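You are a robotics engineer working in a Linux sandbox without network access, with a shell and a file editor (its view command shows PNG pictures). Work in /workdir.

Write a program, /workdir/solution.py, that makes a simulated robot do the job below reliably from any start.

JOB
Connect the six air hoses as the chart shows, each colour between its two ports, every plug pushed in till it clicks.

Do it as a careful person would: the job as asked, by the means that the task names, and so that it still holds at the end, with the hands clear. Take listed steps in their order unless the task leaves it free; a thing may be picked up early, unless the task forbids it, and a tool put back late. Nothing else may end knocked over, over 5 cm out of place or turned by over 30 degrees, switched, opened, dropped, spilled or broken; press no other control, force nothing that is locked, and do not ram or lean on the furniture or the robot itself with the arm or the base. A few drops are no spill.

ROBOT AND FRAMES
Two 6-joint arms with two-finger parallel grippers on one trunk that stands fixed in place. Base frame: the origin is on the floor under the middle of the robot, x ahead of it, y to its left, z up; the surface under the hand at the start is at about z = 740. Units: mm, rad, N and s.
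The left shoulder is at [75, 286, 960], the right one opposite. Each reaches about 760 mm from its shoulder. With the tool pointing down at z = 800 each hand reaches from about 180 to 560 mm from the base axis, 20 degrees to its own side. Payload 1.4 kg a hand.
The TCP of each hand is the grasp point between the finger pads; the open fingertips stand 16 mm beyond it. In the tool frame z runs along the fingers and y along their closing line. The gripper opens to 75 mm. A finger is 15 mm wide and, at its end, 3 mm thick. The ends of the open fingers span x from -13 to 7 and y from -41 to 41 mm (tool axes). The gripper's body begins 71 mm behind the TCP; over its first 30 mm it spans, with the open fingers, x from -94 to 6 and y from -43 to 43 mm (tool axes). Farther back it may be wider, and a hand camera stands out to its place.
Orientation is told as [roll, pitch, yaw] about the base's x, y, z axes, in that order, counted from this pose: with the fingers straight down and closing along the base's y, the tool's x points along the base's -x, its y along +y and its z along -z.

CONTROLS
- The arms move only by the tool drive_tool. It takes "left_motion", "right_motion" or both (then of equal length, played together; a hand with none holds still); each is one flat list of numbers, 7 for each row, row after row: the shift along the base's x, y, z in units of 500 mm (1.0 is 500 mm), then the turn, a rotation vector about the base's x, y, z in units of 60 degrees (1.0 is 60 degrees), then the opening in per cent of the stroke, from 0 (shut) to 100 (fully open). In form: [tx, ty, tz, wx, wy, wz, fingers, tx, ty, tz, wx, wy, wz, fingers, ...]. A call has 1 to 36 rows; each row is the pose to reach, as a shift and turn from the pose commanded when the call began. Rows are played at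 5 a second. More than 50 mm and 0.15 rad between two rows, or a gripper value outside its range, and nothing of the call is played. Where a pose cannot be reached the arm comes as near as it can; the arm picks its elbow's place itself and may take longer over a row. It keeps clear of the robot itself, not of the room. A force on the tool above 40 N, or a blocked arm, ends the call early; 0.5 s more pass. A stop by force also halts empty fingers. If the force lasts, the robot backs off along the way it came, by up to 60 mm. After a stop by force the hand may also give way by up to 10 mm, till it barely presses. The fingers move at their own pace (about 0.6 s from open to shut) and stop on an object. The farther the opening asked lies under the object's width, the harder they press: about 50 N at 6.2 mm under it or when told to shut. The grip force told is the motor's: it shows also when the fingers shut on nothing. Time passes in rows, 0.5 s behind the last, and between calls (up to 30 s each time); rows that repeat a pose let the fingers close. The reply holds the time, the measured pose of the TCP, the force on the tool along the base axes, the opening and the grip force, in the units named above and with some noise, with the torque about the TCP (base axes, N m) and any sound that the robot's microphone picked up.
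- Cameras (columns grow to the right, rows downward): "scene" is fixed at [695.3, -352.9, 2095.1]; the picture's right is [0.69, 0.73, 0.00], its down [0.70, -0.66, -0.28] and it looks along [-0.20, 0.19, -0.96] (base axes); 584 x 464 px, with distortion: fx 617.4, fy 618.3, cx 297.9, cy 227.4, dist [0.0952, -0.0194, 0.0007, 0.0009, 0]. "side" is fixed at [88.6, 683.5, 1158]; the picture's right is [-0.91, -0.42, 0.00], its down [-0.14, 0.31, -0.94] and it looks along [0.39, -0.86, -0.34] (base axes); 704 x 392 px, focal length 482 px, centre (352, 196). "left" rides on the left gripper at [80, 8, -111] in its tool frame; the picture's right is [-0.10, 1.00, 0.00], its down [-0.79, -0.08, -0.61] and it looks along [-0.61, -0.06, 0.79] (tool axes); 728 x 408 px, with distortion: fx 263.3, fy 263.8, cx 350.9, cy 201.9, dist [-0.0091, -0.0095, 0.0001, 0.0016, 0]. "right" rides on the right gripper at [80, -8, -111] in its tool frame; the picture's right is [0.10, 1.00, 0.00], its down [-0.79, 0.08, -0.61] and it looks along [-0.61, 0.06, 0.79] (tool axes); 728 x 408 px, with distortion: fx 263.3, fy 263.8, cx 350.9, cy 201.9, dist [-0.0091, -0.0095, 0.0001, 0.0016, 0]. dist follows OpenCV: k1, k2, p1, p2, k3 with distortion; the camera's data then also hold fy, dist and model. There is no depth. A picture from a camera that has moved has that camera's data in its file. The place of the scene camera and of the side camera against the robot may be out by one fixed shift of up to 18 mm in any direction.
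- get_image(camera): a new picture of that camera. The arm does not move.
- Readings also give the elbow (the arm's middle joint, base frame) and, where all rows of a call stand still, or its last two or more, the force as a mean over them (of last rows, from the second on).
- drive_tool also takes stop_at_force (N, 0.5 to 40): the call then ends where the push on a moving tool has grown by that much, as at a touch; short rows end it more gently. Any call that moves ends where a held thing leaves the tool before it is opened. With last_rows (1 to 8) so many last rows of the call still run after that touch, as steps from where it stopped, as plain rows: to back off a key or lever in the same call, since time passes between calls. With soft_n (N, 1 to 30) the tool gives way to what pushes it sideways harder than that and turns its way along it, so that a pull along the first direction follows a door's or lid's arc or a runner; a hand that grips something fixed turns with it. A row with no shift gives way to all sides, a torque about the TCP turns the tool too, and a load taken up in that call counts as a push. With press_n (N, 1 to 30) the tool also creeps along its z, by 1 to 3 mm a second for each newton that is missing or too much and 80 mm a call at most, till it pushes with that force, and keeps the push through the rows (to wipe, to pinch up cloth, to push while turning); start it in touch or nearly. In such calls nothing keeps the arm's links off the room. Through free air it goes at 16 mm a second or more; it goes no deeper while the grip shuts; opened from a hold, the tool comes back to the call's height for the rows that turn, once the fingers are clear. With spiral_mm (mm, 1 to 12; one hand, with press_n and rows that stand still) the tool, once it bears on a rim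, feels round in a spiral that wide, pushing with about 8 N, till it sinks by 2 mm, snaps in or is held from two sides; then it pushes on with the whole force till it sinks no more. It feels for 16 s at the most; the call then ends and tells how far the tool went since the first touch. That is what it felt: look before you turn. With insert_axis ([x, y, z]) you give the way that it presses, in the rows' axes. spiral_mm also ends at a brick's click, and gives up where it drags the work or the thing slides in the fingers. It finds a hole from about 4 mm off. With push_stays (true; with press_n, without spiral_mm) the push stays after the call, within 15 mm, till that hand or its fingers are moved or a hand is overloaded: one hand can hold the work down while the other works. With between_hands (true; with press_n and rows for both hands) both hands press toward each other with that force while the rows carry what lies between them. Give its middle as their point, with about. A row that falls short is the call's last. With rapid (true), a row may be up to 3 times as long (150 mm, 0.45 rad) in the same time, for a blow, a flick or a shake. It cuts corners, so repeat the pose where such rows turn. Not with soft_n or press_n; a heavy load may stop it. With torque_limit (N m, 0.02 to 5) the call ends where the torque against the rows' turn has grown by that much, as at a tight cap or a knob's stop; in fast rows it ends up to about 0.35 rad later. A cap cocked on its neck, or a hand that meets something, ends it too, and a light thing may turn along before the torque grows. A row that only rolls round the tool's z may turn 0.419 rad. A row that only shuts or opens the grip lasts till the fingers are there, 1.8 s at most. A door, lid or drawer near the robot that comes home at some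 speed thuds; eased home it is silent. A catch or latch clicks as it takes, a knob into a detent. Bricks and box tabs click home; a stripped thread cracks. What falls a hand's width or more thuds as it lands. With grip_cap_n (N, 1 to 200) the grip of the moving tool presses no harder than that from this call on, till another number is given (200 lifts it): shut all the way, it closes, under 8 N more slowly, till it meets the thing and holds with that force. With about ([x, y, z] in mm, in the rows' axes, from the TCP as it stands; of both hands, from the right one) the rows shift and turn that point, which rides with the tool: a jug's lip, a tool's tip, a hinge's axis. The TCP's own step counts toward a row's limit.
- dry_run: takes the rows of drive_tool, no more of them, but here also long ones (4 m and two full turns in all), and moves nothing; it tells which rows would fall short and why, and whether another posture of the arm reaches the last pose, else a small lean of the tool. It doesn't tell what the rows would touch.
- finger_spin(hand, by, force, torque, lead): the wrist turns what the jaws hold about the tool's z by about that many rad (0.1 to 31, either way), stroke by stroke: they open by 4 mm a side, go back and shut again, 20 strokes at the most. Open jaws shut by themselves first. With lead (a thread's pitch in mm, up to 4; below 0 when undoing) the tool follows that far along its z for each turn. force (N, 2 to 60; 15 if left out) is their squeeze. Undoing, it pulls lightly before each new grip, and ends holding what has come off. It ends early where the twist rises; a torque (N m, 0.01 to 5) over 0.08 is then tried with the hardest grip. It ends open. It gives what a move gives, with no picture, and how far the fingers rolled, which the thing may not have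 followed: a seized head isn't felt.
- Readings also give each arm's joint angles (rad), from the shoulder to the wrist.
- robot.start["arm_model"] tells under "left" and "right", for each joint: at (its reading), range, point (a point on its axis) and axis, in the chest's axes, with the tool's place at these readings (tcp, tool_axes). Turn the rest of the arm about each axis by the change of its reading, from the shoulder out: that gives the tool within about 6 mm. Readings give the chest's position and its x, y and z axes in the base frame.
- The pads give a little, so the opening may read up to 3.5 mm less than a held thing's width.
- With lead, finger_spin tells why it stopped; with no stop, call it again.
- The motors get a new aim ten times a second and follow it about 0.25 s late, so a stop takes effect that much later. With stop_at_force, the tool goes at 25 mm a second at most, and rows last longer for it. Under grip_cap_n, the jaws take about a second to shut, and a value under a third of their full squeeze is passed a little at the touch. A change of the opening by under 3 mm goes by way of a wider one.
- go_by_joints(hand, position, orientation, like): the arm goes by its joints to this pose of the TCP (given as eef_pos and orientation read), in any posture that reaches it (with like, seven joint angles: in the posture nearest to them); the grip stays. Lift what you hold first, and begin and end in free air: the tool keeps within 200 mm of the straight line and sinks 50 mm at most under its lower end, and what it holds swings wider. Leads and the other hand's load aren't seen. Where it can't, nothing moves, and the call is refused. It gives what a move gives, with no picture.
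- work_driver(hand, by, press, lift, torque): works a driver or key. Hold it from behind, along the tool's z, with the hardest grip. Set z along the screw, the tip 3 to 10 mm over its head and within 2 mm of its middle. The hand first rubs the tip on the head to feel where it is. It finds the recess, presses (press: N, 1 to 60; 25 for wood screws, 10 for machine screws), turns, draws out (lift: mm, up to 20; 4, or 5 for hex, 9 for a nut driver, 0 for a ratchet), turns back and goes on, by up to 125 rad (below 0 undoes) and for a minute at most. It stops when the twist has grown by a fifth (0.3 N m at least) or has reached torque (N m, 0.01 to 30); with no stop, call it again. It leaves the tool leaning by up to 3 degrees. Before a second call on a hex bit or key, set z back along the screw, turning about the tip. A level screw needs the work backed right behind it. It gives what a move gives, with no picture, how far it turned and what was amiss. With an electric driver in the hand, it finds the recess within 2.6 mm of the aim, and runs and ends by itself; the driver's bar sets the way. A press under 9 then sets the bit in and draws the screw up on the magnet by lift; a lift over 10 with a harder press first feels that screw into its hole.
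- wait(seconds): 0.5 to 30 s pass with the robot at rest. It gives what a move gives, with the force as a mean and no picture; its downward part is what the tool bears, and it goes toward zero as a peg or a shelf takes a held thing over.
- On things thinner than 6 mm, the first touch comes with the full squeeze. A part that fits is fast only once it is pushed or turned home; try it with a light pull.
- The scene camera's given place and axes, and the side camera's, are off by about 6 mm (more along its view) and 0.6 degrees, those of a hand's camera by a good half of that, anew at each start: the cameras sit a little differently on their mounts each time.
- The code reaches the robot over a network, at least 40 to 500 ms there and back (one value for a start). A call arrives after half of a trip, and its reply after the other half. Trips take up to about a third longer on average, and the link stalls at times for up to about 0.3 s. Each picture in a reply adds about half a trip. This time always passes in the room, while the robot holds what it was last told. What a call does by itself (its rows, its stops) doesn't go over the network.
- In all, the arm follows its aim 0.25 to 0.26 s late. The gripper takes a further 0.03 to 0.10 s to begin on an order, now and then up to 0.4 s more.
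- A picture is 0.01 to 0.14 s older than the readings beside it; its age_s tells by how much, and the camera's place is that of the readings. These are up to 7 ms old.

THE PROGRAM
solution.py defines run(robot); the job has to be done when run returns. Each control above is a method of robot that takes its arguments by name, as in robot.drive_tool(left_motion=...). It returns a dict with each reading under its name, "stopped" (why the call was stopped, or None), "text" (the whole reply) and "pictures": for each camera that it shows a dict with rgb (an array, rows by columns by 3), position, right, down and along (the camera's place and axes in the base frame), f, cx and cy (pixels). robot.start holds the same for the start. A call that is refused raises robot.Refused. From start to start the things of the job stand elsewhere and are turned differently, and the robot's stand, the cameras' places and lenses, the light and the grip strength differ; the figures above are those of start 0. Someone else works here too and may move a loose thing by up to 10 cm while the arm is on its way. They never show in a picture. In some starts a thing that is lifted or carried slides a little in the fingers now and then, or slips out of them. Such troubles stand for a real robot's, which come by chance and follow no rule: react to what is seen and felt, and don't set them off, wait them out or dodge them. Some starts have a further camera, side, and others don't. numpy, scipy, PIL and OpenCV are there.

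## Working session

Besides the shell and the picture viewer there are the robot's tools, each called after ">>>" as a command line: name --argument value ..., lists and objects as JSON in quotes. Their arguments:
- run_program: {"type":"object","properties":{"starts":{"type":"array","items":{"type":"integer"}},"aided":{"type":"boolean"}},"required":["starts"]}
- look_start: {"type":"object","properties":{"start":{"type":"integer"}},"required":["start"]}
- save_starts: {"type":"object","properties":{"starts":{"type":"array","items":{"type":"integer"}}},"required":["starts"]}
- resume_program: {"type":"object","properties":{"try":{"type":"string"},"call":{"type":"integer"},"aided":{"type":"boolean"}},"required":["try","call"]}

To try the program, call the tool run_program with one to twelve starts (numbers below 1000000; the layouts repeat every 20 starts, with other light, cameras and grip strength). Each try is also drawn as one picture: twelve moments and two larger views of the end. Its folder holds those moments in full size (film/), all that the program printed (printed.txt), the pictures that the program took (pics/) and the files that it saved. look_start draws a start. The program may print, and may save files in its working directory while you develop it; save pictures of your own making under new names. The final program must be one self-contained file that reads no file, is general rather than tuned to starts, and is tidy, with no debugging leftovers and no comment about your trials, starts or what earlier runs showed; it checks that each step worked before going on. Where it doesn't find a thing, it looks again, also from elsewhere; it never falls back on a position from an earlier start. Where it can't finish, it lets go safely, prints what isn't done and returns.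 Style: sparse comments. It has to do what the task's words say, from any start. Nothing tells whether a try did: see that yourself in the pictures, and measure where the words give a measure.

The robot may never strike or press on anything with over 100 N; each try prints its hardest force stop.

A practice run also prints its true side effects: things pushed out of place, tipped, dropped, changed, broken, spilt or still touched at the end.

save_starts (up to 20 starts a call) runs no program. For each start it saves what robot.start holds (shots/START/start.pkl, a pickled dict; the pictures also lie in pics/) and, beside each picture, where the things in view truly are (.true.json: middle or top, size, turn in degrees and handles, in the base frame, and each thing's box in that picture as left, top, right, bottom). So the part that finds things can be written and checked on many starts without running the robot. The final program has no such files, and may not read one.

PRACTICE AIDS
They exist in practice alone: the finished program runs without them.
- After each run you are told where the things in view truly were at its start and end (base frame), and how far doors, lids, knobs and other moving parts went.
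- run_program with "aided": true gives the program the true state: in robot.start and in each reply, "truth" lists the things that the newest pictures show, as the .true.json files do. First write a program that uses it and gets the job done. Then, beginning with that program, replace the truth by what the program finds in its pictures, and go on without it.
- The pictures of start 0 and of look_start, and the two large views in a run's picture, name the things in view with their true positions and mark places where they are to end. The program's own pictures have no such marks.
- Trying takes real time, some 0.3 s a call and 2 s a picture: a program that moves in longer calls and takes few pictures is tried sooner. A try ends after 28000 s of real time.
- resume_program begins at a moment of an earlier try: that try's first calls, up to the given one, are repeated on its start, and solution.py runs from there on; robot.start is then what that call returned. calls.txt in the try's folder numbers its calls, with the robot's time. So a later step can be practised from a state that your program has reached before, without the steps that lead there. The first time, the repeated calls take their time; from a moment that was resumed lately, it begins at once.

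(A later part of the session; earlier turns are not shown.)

View /workdir/v/a.png

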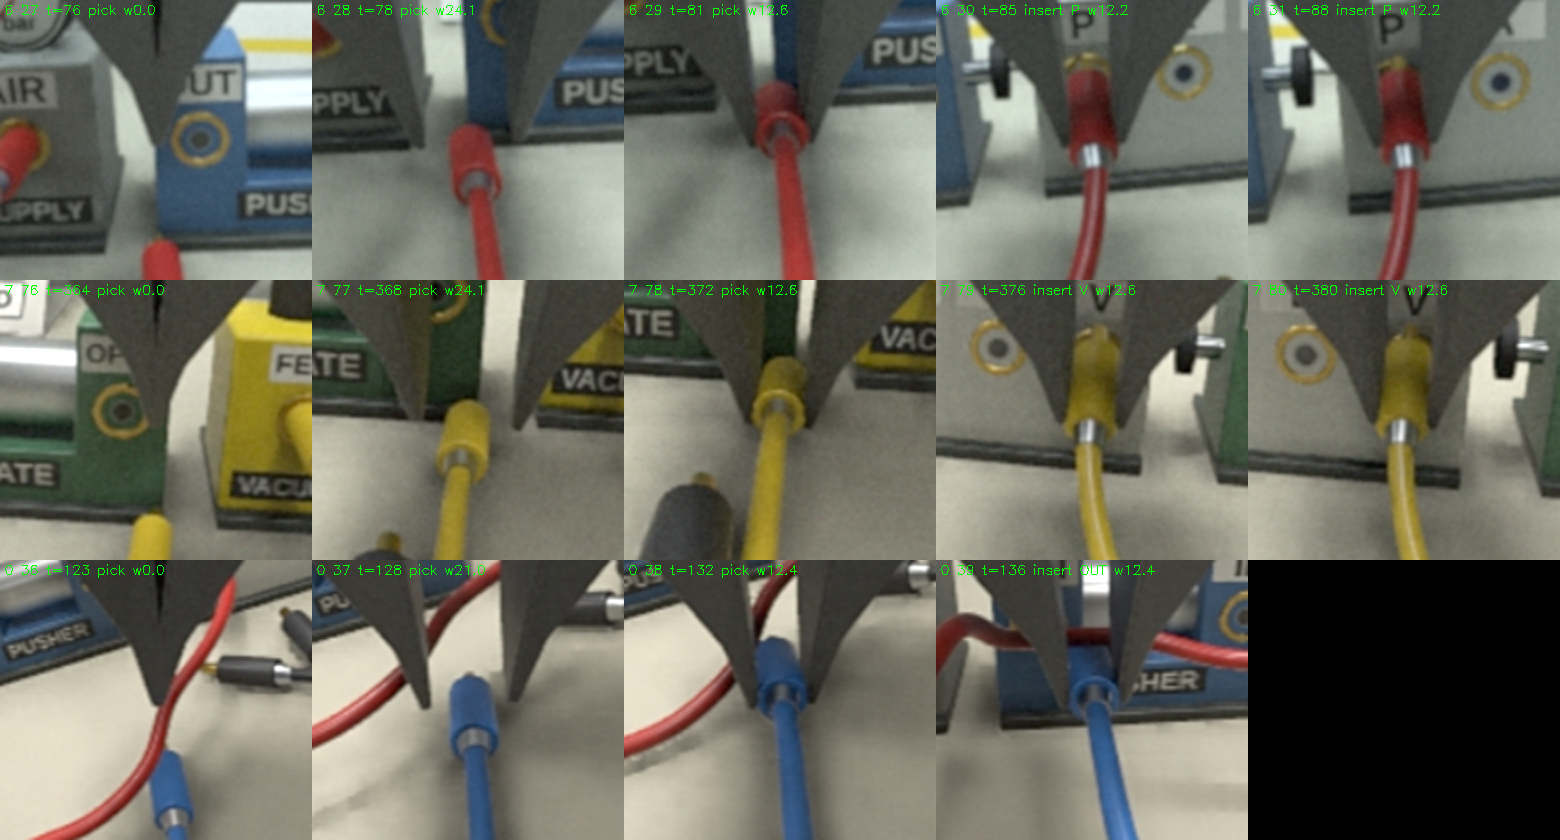

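```bash
cd /workdir && ls && wc -l src/*.py dbg.py && cat src/a_geom.py src/b_rack.py
```

```text
cam.py
cv_.py
dbg.py
dev.py
exp1.py
exp2.py
exp3.py
fl.py
lib0.py
m1.py
m10.py
m11.py
m12.py
m13.py
m14.py
m15.py
m16.py
m17.py
m18.py
m19.py
m2.pkl
m2.py
m20.py
m21.py
m3.pkl
m3.py
m4.py
m5.py
m6.py
m7.py
m8.py
m9.py
pics
runs
shots
solution.py
src
src_v1
start0
sv.py
v
   95 src/a_geom.py
  166 src/b_rack.py
  178 src/c_sight.py
   53 src/c_trace.py
  218 src/d_hand.py
  215 src/e_plan.py
  328 src/f_job.py
   44 dbg.py
 1297 total
"""Connects six air hoses. Places are in the rack frame: the origin is on the table under the
middle of the valve block's face, with x into the face, y to the left and z up (mm)."""
import cv2
import numpy as np
from scipy import ndimage
from scipy.optimize import least_squares
from scipy.spatial.transform import Rotation

PORTS = {'AIR': 300, 'OUT': 235, 'IN': 155, 'P': 90, 'A': 54, 'B': 18, 'C': -18, 'D': -54, 'V': -90,
         'SHUT': -155, 'OPEN': -235, 'FEED': -300}
CHART = [('red', 'P', 'AIR'), ('blue', 'A', 'OUT'), ('black', 'B', 'IN'),
         ('blue', 'C', 'OPEN'), ('black', 'D', 'SHUT'), ('yellow', 'V', 'FEED')]
PORT_Z, HOLE_Z = 43.5, 45.
RADIUS, BODY, NOSE, TAIL = 7., 15., 27., 21.
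DOWN = np.diag([-1., 1., -1.])
EX, EY, EZ = np.eye(3)


def rot(vector):
    return Rotation.from_rotvec(vector).as_matrix()


def turn_of(matrix):
    return Rotation.from_matrix(matrix).as_rotvec()


def unit(vector):
    return vector / np.linalg.norm(vector, axis=-1, keepdims=True)


def skew(v):
    return np.array([[0, -v[2], v[1]], [v[2], 0, -v[0]], [-v[1], v[0], 0]])


def peak(score):
    """Value, column and row of a map's maximum, to a fraction of a cell; None at the rim."""
    _, value, _, (u, v) = cv2.minMaxLoc(score)
    if not (0 < u < score.shape[1] - 1 and 0 < v < score.shape[0] - 1):
        return None
    return value, u + vertex(*score[v, u - 1:u + 2]), v + vertex(*score[v - 1:v + 2, u])


def vertex(a, b, c):
    return float((a - c) / (2 * min(a - 2 * b + c, -1e-9)))


class View:
    """A picture with its camera's place p and axes R (columns: right, down, along)."""

    def __init__(self, picture):
        self.rgb = picture['rgb'].astype(np.float32)
        self.p = np.array(picture['position'], float)
        u, _, vt = np.linalg.svd(np.array([picture[k] for k in ('right', 'down', 'along')], float).T)
        self.R = u @ vt
        self.K = np.array([[picture['f'], 0, picture['cx']], [0, picture.get('fy', picture['f']), picture['cy']],
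                           [0, 0, 1.]])
        self.dist = np.array(picture.get('dist', np.zeros(5)), float)

    def pixels(self, q):
        depth = np.maximum(q[..., 2], 1e-3)
        x, y = q[..., 0] / depth, q[..., 1] / depth
        k1, k2, p1, p2, k3 = self.dist
        r2 = np.minimum(x * x + y * y, 3.2)
        gain = 1 + r2 * (k1 + r2 * (k2 + r2 * k3))
        far = np.where(r2 < 3.2, 1., 0.)
        u = x * gain + far * (2 * p1 * x * y + p2 * (r2 + 2 * x * x))
        v = y * gain + far * (p1 * (r2 + 2 * y * y) + 2 * p2 * x * y)
        return np.stack([self.K[0, 0] * u + self.K[0, 2], self.K[1, 1] * v + self.K[1, 2]], -1)

    def project(self, points):
        return self.pixels((np.asarray(points, float) - self.p) @ self.R)

    def rays(self, uv):
        flat = cv2.undistortPoints(np.asarray(uv, float).reshape(-1, 1, 2), self.K, self.dist).reshape(-1, 2)
        return np.c_[flat, np.ones(len(flat))] @ self.R.T

    def inside(self, uv, margin=0):
        h, w = self.rgb.shape[:2]
        return (uv[..., 0] > margin) & (uv[..., 0] < w - 1 - margin) & (uv[..., 1] > margin) & (uv[..., 1] < h - 1 - margin)

    def sample(self, uv, image=None):
        image = self.rgb if image is None else image
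        flat = np.clip(uv, -50, 2000).astype(np.float32).reshape(-1, 2)
        grid = np.pad(flat, ((0, -len(flat) % 256), (0, 0))).reshape(-1, 256, 2)
        out = cv2.remap(image, grid, None, cv2.INTER_LINEAR)
        return out.reshape((-1,) + image.shape[2:])[:len(flat)].reshape(uv.shape[:-1] + image.shape[2:])

    def grid(self, corner, across, down, width, height):
        u, v = np.meshgrid(np.arange(width), np.arange(height))
        return self.project(np.asarray(corner, float) + u[..., None] * across + v[..., None] * down)

    def face(self, y, z, half_w, half_h, scale, x=0.):
        """The upright plane at x round (y, z), seen square on, with scale cells to the mm."""
        return self.sample(self.grid([x, y + half_w, z + half_h], -EY / scale, -EZ / scale,
                                     int(2 * half_w * scale) + 1, int(2 * half_h * scale) + 1))


GREY, BLUE, GREEN, YELLOW = (105, 103, 92), (35, 75, 120), (40, 85, 45), (165, 142, 20)
BLOCKS = [('SUPPLY', 300, 50, 47, GREY), ('PUSHER', 195, 112, 53, BLUE), ('VALVES', 0, 220, 53, GREY),
          ('GATE', -195, 112, 34.5, GREEN), ('VACUUM', -300, 50, 47.5, YELLOW)]
LETTERING = {'AIR': (23, 9), 'OUT': (26, 8.6), 'IN': (12.3, 9), 'P': (7.7, 9), 'A': (9.2, 9), 'B': (8.3, 9),
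             'C': (9, 9.2), 'D': (8.5, 9), 'V': (9, 9), 'SHUT': (25.5, 7), 'OPEN': (25.7, 7), 'FEED': (25.5, 7.4)}
LABEL_Z, PLATE_Z = PORT_Z + 21, PORT_Z - 27.2
DOT_X, DOT_Z, FOOT_X = 19.3, 97.3, -5.


def paint_rack():
    """The rack's front at 4 cells to the mm, from y = 340 and z = 90."""
    y, z = np.meshgrid(340 - np.arange(2721) / 4, 90 - np.arange(361) / 4)
    front = np.zeros(y.shape + (3,), np.float32) + 90

    def box(yc, zc, w, h):
        return (abs(y - yc) <= w / 2) & (abs(z - zc) <= h / 2)

    def write(text, yc, zc, w, h, colour):
        ink = np.zeros((140, 110 * len(text)), np.uint8)
        cv2.putText(ink, text, (10, 115), cv2.FONT_HERSHEY_SIMPLEX, 4, 255, 16)
        left, top, cols, rows = cv2.boundingRect(ink)
        area = box(yc, zc, w, h)
        ink = cv2.resize(ink[top:top + rows, left:left + cols], (area.any(0).sum(), area.any(1).sum()),
                         interpolation=cv2.INTER_AREA).reshape(-1, 1) / 255
        front[area] = front[area] * (1 - ink) + ink * colour

    for name, yc, width, plate, colour in BLOCKS:
        front[box(yc, 40, width, 68)] = colour
        front[box(yc, PLATE_Z, plate, 11.5)] = 28
        write(name, yc, PLATE_Z, plate - 5, 7.3, 105)
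    for name, yc in PORTS.items():
        front[box(yc, LABEL_Z, 30, 13.2)] = (120, 117, 106) if len(name) == 1 else (135, 132, 120)
        write(name, yc, LABEL_Z, *LETTERING[name], 25)
        radius = np.hypot(y - yc, z - PORT_Z)
        front[(radius > 7.7) & (radius < 10.5)] = (140, 112, 50)
        front[radius < 4] = 42
    return cv2.GaussianBlur(front, (0, 0), 2.6)


class Rack:
    """Finds where a hand camera stands from the rings, labels, valve dots and feet of the rack."""

    def __init__(self):
        front = paint_rack()
        spots = [(name, y, PORT_Z, 12, 12) for name, y in PORTS.items()]
        spots += [(None, y, LABEL_Z, *((8, 6) if len(name) == 1 else (15, 8))) for name, y in PORTS.items()]
        spots += [(None, y, PLATE_Z, int(plate / 2) + 2, 8) for _, y, _, plate, _ in BLOCKS]
        self.marks = []
        for port, y, z, w, h in spots:
            patch = cv2.getRectSubPix(front, (8 * w + 1, 8 * h + 1), ((340 - y) * 4., (90 - z) * 4.))
            self.marks.append((port, y, z, w, h, {1: patch[::4, ::4].copy(), 2: patch[::2, ::2].copy()}))
        self.filled = set()

    def visible(self):
        return [m for m in self.marks if m[0] not in self.filled]

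    def bareness(self, views, port):
        """How well the port's ring and hole show where a seated plug would hide them; None if out of sight."""
        _, yc, zc, w, h, patch = next(mark for mark in self.marks if mark[0] == port)
        y, z = np.meshgrid(np.arange(w, -w - .1, -.5), np.arange(h, -h - .1, -.5) + zc - HOLE_Z)
        matches = []
        for view in views:
            uv = view.project([[0, yc + 9, zc], [0, yc - 9, zc], [0, yc, zc - 10]])
            if view.placed and abs(view.p[1] - yc) < 260 and view.inside(uv, 4).all() and view.sample(uv, view.free).min() > .9:
                lean = (view.p[1:] - [yc, HOLE_Z]) / view.p[0]
                hidden = np.min([np.hypot(y - x * lean[0], z - x * lean[1]) for x in range(1, 28, 2)], 0) < RADIUS - 1.5
                seen, drawn = (a[hidden] - a[hidden].mean(0) for a in (view.face(yc, zc, w, h, 2), patch[2]))
                matches.append((seen * drawn).sum() / np.sqrt(((seen ** 2 + 9).sum()) * (drawn ** 2).sum()))
        return max(matches, default=None)

    def vote(self, view, reach):
        """Shifts and rolls the camera to where most marks match; reach is how far off it may be."""
        side, up = int(reach) + 8, int(min(reach, 45)) + 8
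        scales = np.arange(.84, 1.2, .04) if reach > 60 else np.arange(.96, 1.05, .04) if reach > 15 else [1.]
        rolls = np.arange(-.09, .1, .03) if reach > 60 else [-.03, 0., .03] if reach > 15 else [0.]
        pad_w, pad_h = (110, 55) if reach > 60 else (25, 15) if reach > 15 else (0, 0)
        maps = []
        for _, y, z, w, h, patch in self.visible():
            if abs(y - view.p[1]) < 300 + reach:
                seen = view.face(y, z, w + side + pad_w, h + up + pad_h, 1)
                score = cv2.matchTemplate(seen + np.random.rand(*seen.shape).astype(np.float32), patch[1],
                                          cv2.TM_CCOEFF_NORMED)
                score = np.clip(score - .45, 0, 1)
                maps.append((y - view.p[1], z - PORT_Z, cv2.GaussianBlur(cv2.dilate(score, np.ones((5, 7))), (0, 0), 1.5)))
        best = (0, 0, 0, 1, 0)
        for scale in scales:
            for roll in rolls:
                total = np.zeros((2 * up + 1, 2 * side + 1), np.float32)
                for y, z, score in maps:
                    u = int(np.clip(round(pad_w - (scale - 1) * y + roll * z), 0, 2 * pad_w))
                    v = int(np.clip(round(pad_h - (scale - 1) * z - roll * y), 0, 2 * pad_h))
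                    total += score[v:v + 2 * up + 1, u:u + 2 * side + 1]
                _, value, _, (u, v) = cv2.minMaxLoc(total)
                best = max(best, (value, side - u, up - v, scale, roll))
        value, dy, dz, scale, roll = best
        if value > .5:
            seen = np.array([0, view.p[1] + dy, PORT_Z + dz])
            back = rot(-roll * EX)
            view.p = np.array([0, view.p[1], PORT_Z]) + back @ (view.p - seen) / scale
            view.R = back @ view.R

    def measure(self, view, reach):
        """Marks found within reach of where they should show: points, pixels and weights."""
        found = []
        for port, y, z, w, h, patch in self.visible():
            corners = view.project([[0, y + w, z], [0, y - w, z]])
            if not view.inside(corners, 2).all() or np.linalg.norm(corners[0] - corners[1]) < .9 * w:
                continue
            hit = peak(cv2.matchTemplate(view.face(y, z, w + reach, h + reach, 2), patch[2], cv2.TM_CCOEFF_NORMED))
            if hit and hit[0] > .62:
                weight = (5 if port else 2.5) * min(1, .3 + (hit[0] - .62) * 3.5)
                found.append(([0, y, z], view.project([0, y + reach - hit[1] / 2, z + reach - hit[2] / 2]),
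                              np.eye(2) * weight))
        if reach > 4:
            return found
        orange = cv2.GaussianBlur(view.rgb[..., 0] - 1.3 * view.rgb[..., 1], (0, 0), 1)
        for name, y in PORTS.items():
            uv = view.project([DOT_X, y, DOT_Z])
            if len(name) == 1 and view.inside(uv, 7):
                u, v = np.round(uv).astype(int)
                hit = peak(orange[v - 5:v + 6, u - 5:u + 6].copy())
                if hit and hit[0] > 12:
                    found.append(([DOT_X, y, DOT_Z], [u - 5 + hit[1], v - 5 + hit[2]], np.eye(2) * 2.5))
        for y in (300, 225, 165, 80, 27, -27, -80, -165, -225, -300):
            ends = view.project([[FOOT_X, y + 12, 0], [FOOT_X, y - 12, 0]])
            if not view.inside(ends, 6).all():
                continue
            strip = np.median(view.face(y, 0, 12, 5, 2, FOOT_X).sum(2), 1)
            slope = ndimage.gaussian_filter1d(strip, 1, order=1)
            k = 3 + np.argmax(slope[3:-3])
            if strip[-3] > 1.8 * strip[2:6].min() + 10 and slope[k] >= slope[k - 1:k + 2].max():
                along = unit(ends[0] - ends[1])
                found.append(([FOOT_X, y, 0], view.project([FOOT_X, y, 5 - (k + vertex(*slope[k - 1:k + 2])) / 2]),
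                              np.array([[along[1], -along[0]], [0, 0]]) * 2.5))
        return found

    def locate(self, view, spread, reach):
        """Corrects the view's pose, given its covariance (shift, turn); gives the picture's information."""
        p0, R0 = view.p.copy(), view.R.copy()
        prior = np.linalg.cholesky(np.linalg.inv(spread)).T
        self.vote(view, reach)
        change = np.r_[view.p - p0, turn_of(view.R @ R0.T)]
        for window in (9, 6, 3, 3) if reach > 15 else (5, 3):
            found = self.measure(view, window)
            if len(found) < 2:
                break
            points, seen, weights = (np.array(a, float) for a in zip(*found))

            def misses(d):
                return np.einsum('nij,nj->ni', weights, view.pixels((points - p0 - d[:3]) @ rot(d[3:]) @ R0) - seen)

            for soft in (6, 2):
                gain = 1 / np.sqrt(1 + (misses(change) ** 2).sum(1, keepdims=True) / (soft * window / 2) ** 2)
                change = least_squares(lambda d: np.r_[(misses(d) * gain).ravel(), prior @ d], change, method='lm').x
            good = np.linalg.norm(misses(change), axis=1) < 3.5
            view.p, view.R = p0 + change[:3], rot(change[3:]) @ R0
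        else:
            if good.sum() >= (15 if reach > 60 else 10 if reach > 15 else 5) and good.mean() > .5:
                fit = least_squares(lambda d: np.r_[misses(d)[good].ravel(), prior @ d], change, method='lm')
                view.p, view.R = p0 + fit.x[:3], rot(fit.x[3:]) @ R0
                view.marks = points[good], seen[good], weights[good]
                return fit.jac[:-6].T @ fit.jac[:-6]
        view.p, view.R, view.marks = p0, R0, None
        return None
```

```bash
cd /workdir && cat src/c_sight.py src/c_trace.py
```

```text
COLOURS = ('red', 'blue', 'black', 'yellow')
FINGER_TIP = np.array([6., 1.6, 15.5])
FINGER = [np.array([[7, 0, 16], [7, 3, 16], [-9, 0, 16], [-9, 3, 16], [7, 0, -15], [7, 8.5, -15], [-32, 0, -15]]),
          np.array([[7, 0, -15], [7, 8.5, -15], [-32, 0, -15], [7, 0, -50], [7, 23, -50], [-58, 0, -48]]),
          np.array([[7, 0, -50], [7, 23, -50], [-58, 0, -48], [-94, 0, -56], [7, 25, -80], [7, 0, -80], [-94, 25, -80]])]


def finger_tips(view, mount):
    """Sides (+1, -1) and pixels of the fingertips that show clearly against a light ground."""
    tips = []
    for side in (1, -1):
        corner = view.p + view.axes @ ([FINGER_TIP[0], side * view.width / 2 + 12, -2] - mount)
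        across, down = -view.axes[:, 1] / 5, view.axes[:, 2] / 5
        light = view.sample(view.grid(corner, across, down, 121, 161)).max(2)
        dark, ground = np.percentile(light, 3), np.median(light[-40:])
        parts, _ = ndimage.label(light < (dark + ground) / 2)
        top = np.bincount(parts[10, 25:96], minlength=2)[1:]
        if ground < 1.5 * dark or not top.any():
            continue
        finger = parts == top.argmax() + 1
        row = np.flatnonzero(finger.sum(1) >= 4).max()
        if 25 < row < 150 and 2.2 < finger[row - 9:row - 3].sum() / 30 < 4.2:
            column = np.nonzero(finger[row - 6:row + 1])[1].mean()
            tips.append((side, view.project(corner + column * across + (row + .5) * down)))
    return tips


def paint_colours(view):
    """Adds maps of each hose colour, of brass, and of what the fingers leave free."""
    free = np.ones(view.rgb.shape[:2], np.uint8)
    for side in (1, -1):
        for part in FINGER:
            uv = view.project(view.tcp + ((part + [0, view.width / 2, 0]) * [1, side, 1]) @ view.axes.T)
            cv2.fillConvexPoly(free, cv2.convexHull(np.round(uv).astype(np.int32)), 0)
    view.free = cv2.erode(free, np.ones((4, 4))).astype(np.float32)
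    smooth = cv2.GaussianBlur(view.rgb, (0, 0), .7)
    uv = view.grid([-15, 480, 0], -8 * EY, -6 * EX, 121, 40)
    table = view.sample(uv, smooth)[view.inside(uv) & (view.sample(uv, view.free) > .9)]
    table = table[table.min(1) > .55 * table.max(1)]
    if len(table) < 20:
        table = smooth.reshape(-1, 3)
    table = np.median(table[table.sum(1) >= np.median(table.sum(1))], 0)
    r, g, b = np.moveaxis(smooth / table, 2, 0)
    ground = cv2.morphologyEx(cv2.resize(np.minimum(r, b), None, fx=.25, fy=.25, interpolation=cv2.INTER_AREA),
                              cv2.MORPH_CLOSE, np.ones((15, 15)))
    ground = cv2.resize(cv2.GaussianBlur(np.clip(ground, .55, 1.15), (0, 0), 2), r.shape[::-1])
    maps = {'red': (r - np.maximum(g, b)) / (r + .1), 'blue': (b - r) / (b + .1),
            'yellow': (np.minimum(r, g) - b) / (g + .1)}
    maps = {k: np.clip((m - .12) / .42, 0, 1) for k, m in maps.items()}
    maps['brass'] = np.clip(((np.minimum(r, 1.25 * g) - b) / (r + .1) - .1) / .33, 0, 1)
    tinted = np.maximum.reduce([maps['red'], maps['blue'], maps['brass']])
    maps['black'] = np.clip((.68 - np.maximum.reduce([r, g, b]) / ground) / .28, 0, 1) * (1 - tinted)
    maps['light'] = g / ground
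    for colour in COLOURS:
        maps['not ' + colour] = np.maximum.reduce([maps[other] for other in COLOURS if other != colour])
    view.maps = {k: m.astype(np.float32) for k, m in maps.items()}
    return view


def heading(yaw, tilt=0.):
    return np.stack(np.broadcast_arrays(np.cos(yaw) * np.cos(tilt), np.sin(yaw) * np.cos(tilt), np.sin(tilt)), -1)


def plug_probes():
    """Rows of: along, sideways, shift by the slant of view, part (body, brass, collar), wanted, weight."""
    rows = [(s, w, 0, 0, 1, 1.) for s in (-8, -2, 4, 10) for w in (-5.3, 0, 5.3)]
    rows += [(s, w, 0, 0, 0, 1.) for s in (-10, -3, 4, 11) for w in (-8.7, 8.7)]
    for w in (-4.5, 0, 4.5):
        bulge = np.sqrt(RADIUS ** 2 - w * w)
        rows += [(BODY - 1.8, w, bulge, 0, 1, 1.), (-BODY + 1.8, w, 4.5 if w == 0 else 0, 0, 1, .7)]
    rows += [(BODY + 3, w, 5, 0, 0, 1.5) for w in (-5.5, 5.5)]
    rows += [(BODY + 2, 0, RADIUS, 1, 1, 2.5), (NOSE - 2, 0, 1, 1, 1, 2.5), (NOSE + 3, 0, 2, 1, 0, 1.5)]
    rows += [(-BODY - 2.5, w, 3, 2, 0, 1.5) for w in (-1.3, 1.3)]
    rows += [(s, 0, 0, 0, 1, 1.2) for s in (-TAIL - 3, -TAIL - 8)]
    rows += [(-TAIL - 2, w, -4, 0, 0, 1.) for w in (-6, 6)]
    return np.array(rows, float).T


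PROBES, TILT_BIAS = plug_probes(), .045


def plug_fit(view, colour, poses, excuse):
    """Evidence and weight of evidence for plugs at poses (x, y, z of the body's middle, yaw, tilt).
    Parts behind hoses of other colours are excused by the given share."""
    along, sideways, slant, part, wanted, weight = PROBES
    axis = heading(poses[:, 3], poses[:, 4] - TILT_BIAS)
    ray = unit(poses[:, :3] - view.p)
    side = np.cross(axis, ray)
    sine = np.maximum(np.linalg.norm(side, axis=1, keepdims=True), .3)
    lean = (axis * ray).sum(1, keepdims=True) / sine
    reach = along + slant * np.maximum(lean, 0)
    uv = view.project(poses[:, None, :3] + reach[..., None] * axis[:, None] + sideways[:, None] * (side / sine)[:, None])
    value = view.sample(uv, view.maps[colour])
    value[:, part == 1] = view.sample(uv[:, part == 1], view.maps['brass'])
    weights = weight * view.sample(uv, view.free) * view.inside(uv)
    weights[:, (part == 1) & (wanted == 1)] *= np.clip((2.3 - lean) / .8, 0, 1)
    if excuse:
        weights *= 1 - excuse * wanted * view.sample(uv, view.maps['not ' + colour]) * (1 - value)
    return (weights * np.where(wanted, 2 * value - 1, 1 - 2 * value)).sum(1), weights.sum(1)


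def plug_score(views, colour, poses, excuse=0.):
    fits = np.array([plug_fit(view, colour, poses, excuse) for view in views])
    return fits[:, 0].sum(0) / (fits[:, 1].sum(0) + 6)


class Plug:
    def __init__(self, colour, pose, score=1.):
        pose = np.array(pose, float)
        if pose[2] < RADIUS + 1 and abs(pose[4]) < .1:
            pose[2], pose[4] = RADIUS, 0
        self.colour, self.pose, self.score = colour, pose, score
        self.p, self.axis = pose[:3], heading(pose[3], pose[4])

    def at(self, along):
        return self.p + np.multiply.outer(along, self.axis)


def seated(port):
    return Plug(next(line[0] for line in CHART if port in line), [-BODY - .5, PORTS[port], HOLE_Z, 0, 0])


def fit_plug(views, colour, pose, spread, excuse=.4):
    """The best plug near the given pose; spread tells how far each of its numbers may be off."""
    draw = np.random.default_rng(0)
    mean, shape = np.array(pose, float), np.diag(spread) * .8
    for _ in range(7):
        poses = mean + draw.normal(size=(260, 5)) @ shape
        poses[:, 2] = np.maximum(poses[:, 2], RADIUS - .7)
        cost = .004 * (((poses - pose) / spread) ** 2).sum(1)
        cost += .004 * np.maximum(RADIUS - 1 - poses[:, 2] + BODY * abs(poses[:, 4]), 0) ** 2
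        cost += .03 * np.tanh((poses[:, 2] - RADIUS) / 4) ** 2 + .03 * np.tanh(poses[:, 4] / .15) ** 2
        best = poses[np.argsort(cost - plug_score(views, colour, poses, excuse))[:30]]
        mean = best.mean(0)
        shape = np.linalg.cholesky(1.6 * np.cov(best.T) + 1e-3 * np.diag(spread) ** 2).T
    return Plug(colour, mean, plug_score(views, colour, mean[None], excuse)[0])


def find_plugs(views, colours=COLOURS):
    """Loose plugs on the table before the rack, best first."""
    plugs = []
    disc = cv2.getStructuringElement(cv2.MORPH_ELLIPSE, (5, 5)).astype(np.float32)
    yaws = np.radians(np.arange(-180, 180, 12))
    for colour in colours:
        starts = []
        for view in views:
            uv = view.grid([-14, view.p[1] + 380, RADIUS], -2 * EY, -2 * EX, 381, 116)
            thick = cv2.filter2D(view.sample(uv, view.maps[colour] * view.free), -1, disc / disc.sum())
            bare = cv2.blur(view.sample(uv, (view.maps['light'] > .75).astype(np.float32)), (25, 25))
            rows, columns = np.nonzero((thick > .8) & (bare > .2))
            if not len(rows):
                continue
            poses = np.zeros((len(rows), len(yaws), 5))
            poses[..., 0], poses[..., 1] = (-14 - 2 * rows)[:, None], (view.p[1] + 380 - 2 * columns)[:, None]
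            poses[..., 2], poses[..., 3] = RADIUS, yaws
            poses = poses.reshape(-1, 5)
            scores = np.concatenate([plug_score([view], colour, poses[k:k + 20000]) for k in range(0, len(poses), 20000)])
            for _ in range(8):
                k = scores.argmax()
                if scores[k] < .38:
                    break
                starts.append((scores[k], view, poses[k]))
                scores[(np.linalg.norm(poses[:, :2] - poses[k, :2], axis=1) < 12) & (np.cos(poses[:, 3] - poses[k, 3]) > .6)] = -1
        found = []
        for _, view, pose in sorted(starts, key=lambda s: -s[0]):
            raised = np.tile(pose, (20, 1))
            raised[:, :3] += np.outer(np.arange(20) * 2.5, (view.p - pose[:3]) / (view.p[2] - RADIUS))
            pose = raised[np.argmax(plug_score(views, colour, raised) - .004 * np.arange(20))]
            if not any(np.linalg.norm(p.p - pose[:3]) < 5 and p.axis @ heading(pose[3]) > .9 for p in found):
                found.append(fit_plug(views, colour, pose, [3, 3, 3, .15, .1 + (pose[2] - RADIUS) / 150]))
        plugs += found
    kept = []
    for plug in sorted(plugs, key=lambda p: -p.score):
        if plug.score > .35 and not any(p.colour == plug.colour and np.linalg.norm(p.p - plug.p) < 11.5 for p in kept):
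            kept.append(plug)
    return kept


HOSE, STEP = 350., 5.


def shown(views, colour, points):
    """Per view: how much each point shows the colour, and whether it is in sight there."""
    pixels = [view.project(points) for view in views]
    return (np.array([view.sample(uv, view.maps[colour]) for view, uv in zip(views, pixels)]),
            np.array([view.sample(uv, view.free) * view.inside(uv) for view, uv in zip(views, pixels)]))


def trace(views, plug, length):
    """Beam search along the plug's hose; per step the places (x, y, z, yaw), their costs and parents."""
    bends, rises = (a.ravel() for a in np.meshgrid(np.radians([0, -8, 8, -18, 18, -32, 32]), [0, -1.8, 1.8]))
    effort = 2.2 * bends ** 2 + .04 * abs(rises)
    beam, cost = np.r_[plug.at(-TAIL), plug.pose[3] + np.pi][None], np.zeros(1)
    steps = [(beam, cost, None)]
    for _ in range(int(length / STEP)):
        parent = np.repeat(np.arange(len(beam)), len(bends))
        yaw = (beam[:, 3:] + bends).ravel()
        points = beam[parent, :3] + STEP * heading(yaw)
        points[:, 2] = np.clip((beam[:, 2:3] + rises).ravel(), 3, 75)
        core, sight = shown(views, plug.colour, points)
        flanks = [shown(views, plug.colour, points + side * heading(yaw + np.pi / 2))[0] for side in (-6, 6)]
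        match = (sight * (core - .5 * np.minimum(*flanks))).sum(0) + .4 * .3
        total = (cost[:, None] + effort).ravel() + 1 - match / (sight.sum(0) + .3) + 3 * (points[:, 0] > -2)
        order = np.argsort(total)[:2500]
        cells = np.round(np.c_[points[order] / [2.5, 2.5, 3.6], yaw[order] / .25]).astype(int) @ [1, 500, 250000, 25000000]
        keep = order[np.sort(np.unique(cells, return_index=True)[1])[:400]]
        beam, cost = np.c_[points[keep], yaw[keep]], total[keep]
        steps.append((beam, cost, parent[keep]))
    return steps


def course(steps, index=0):
    """The places along one traced way, from the plug on."""
    places = []
    for beam, _, parent in steps[::-1]:
        places.append(beam[index])
        index = None if parent is None else parent[index]
    return np.array(places[::-1])


def link_cost(steps, other):
    """Mean cost of the best traced way that ends in the other plug, with its step and place in the beam."""
    best = (np.inf, 0, 0)
    for k in range(int(.9 * HOSE / STEP), len(steps)):
        beam, cost, _ = steps[k]
        miss = np.linalg.norm((beam[:, :3] - other.at(-TAIL)) * [1, 1, .5], axis=1) / STEP
        total = (cost + 1.5 * miss + 4 * (1 - np.cos(beam[:, 3] - other.pose[3]))) / k + ((k * STEP - HOSE) / 70) ** 2
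        best = min(best, (total.min(), k, total.argmin()))
    return best
```

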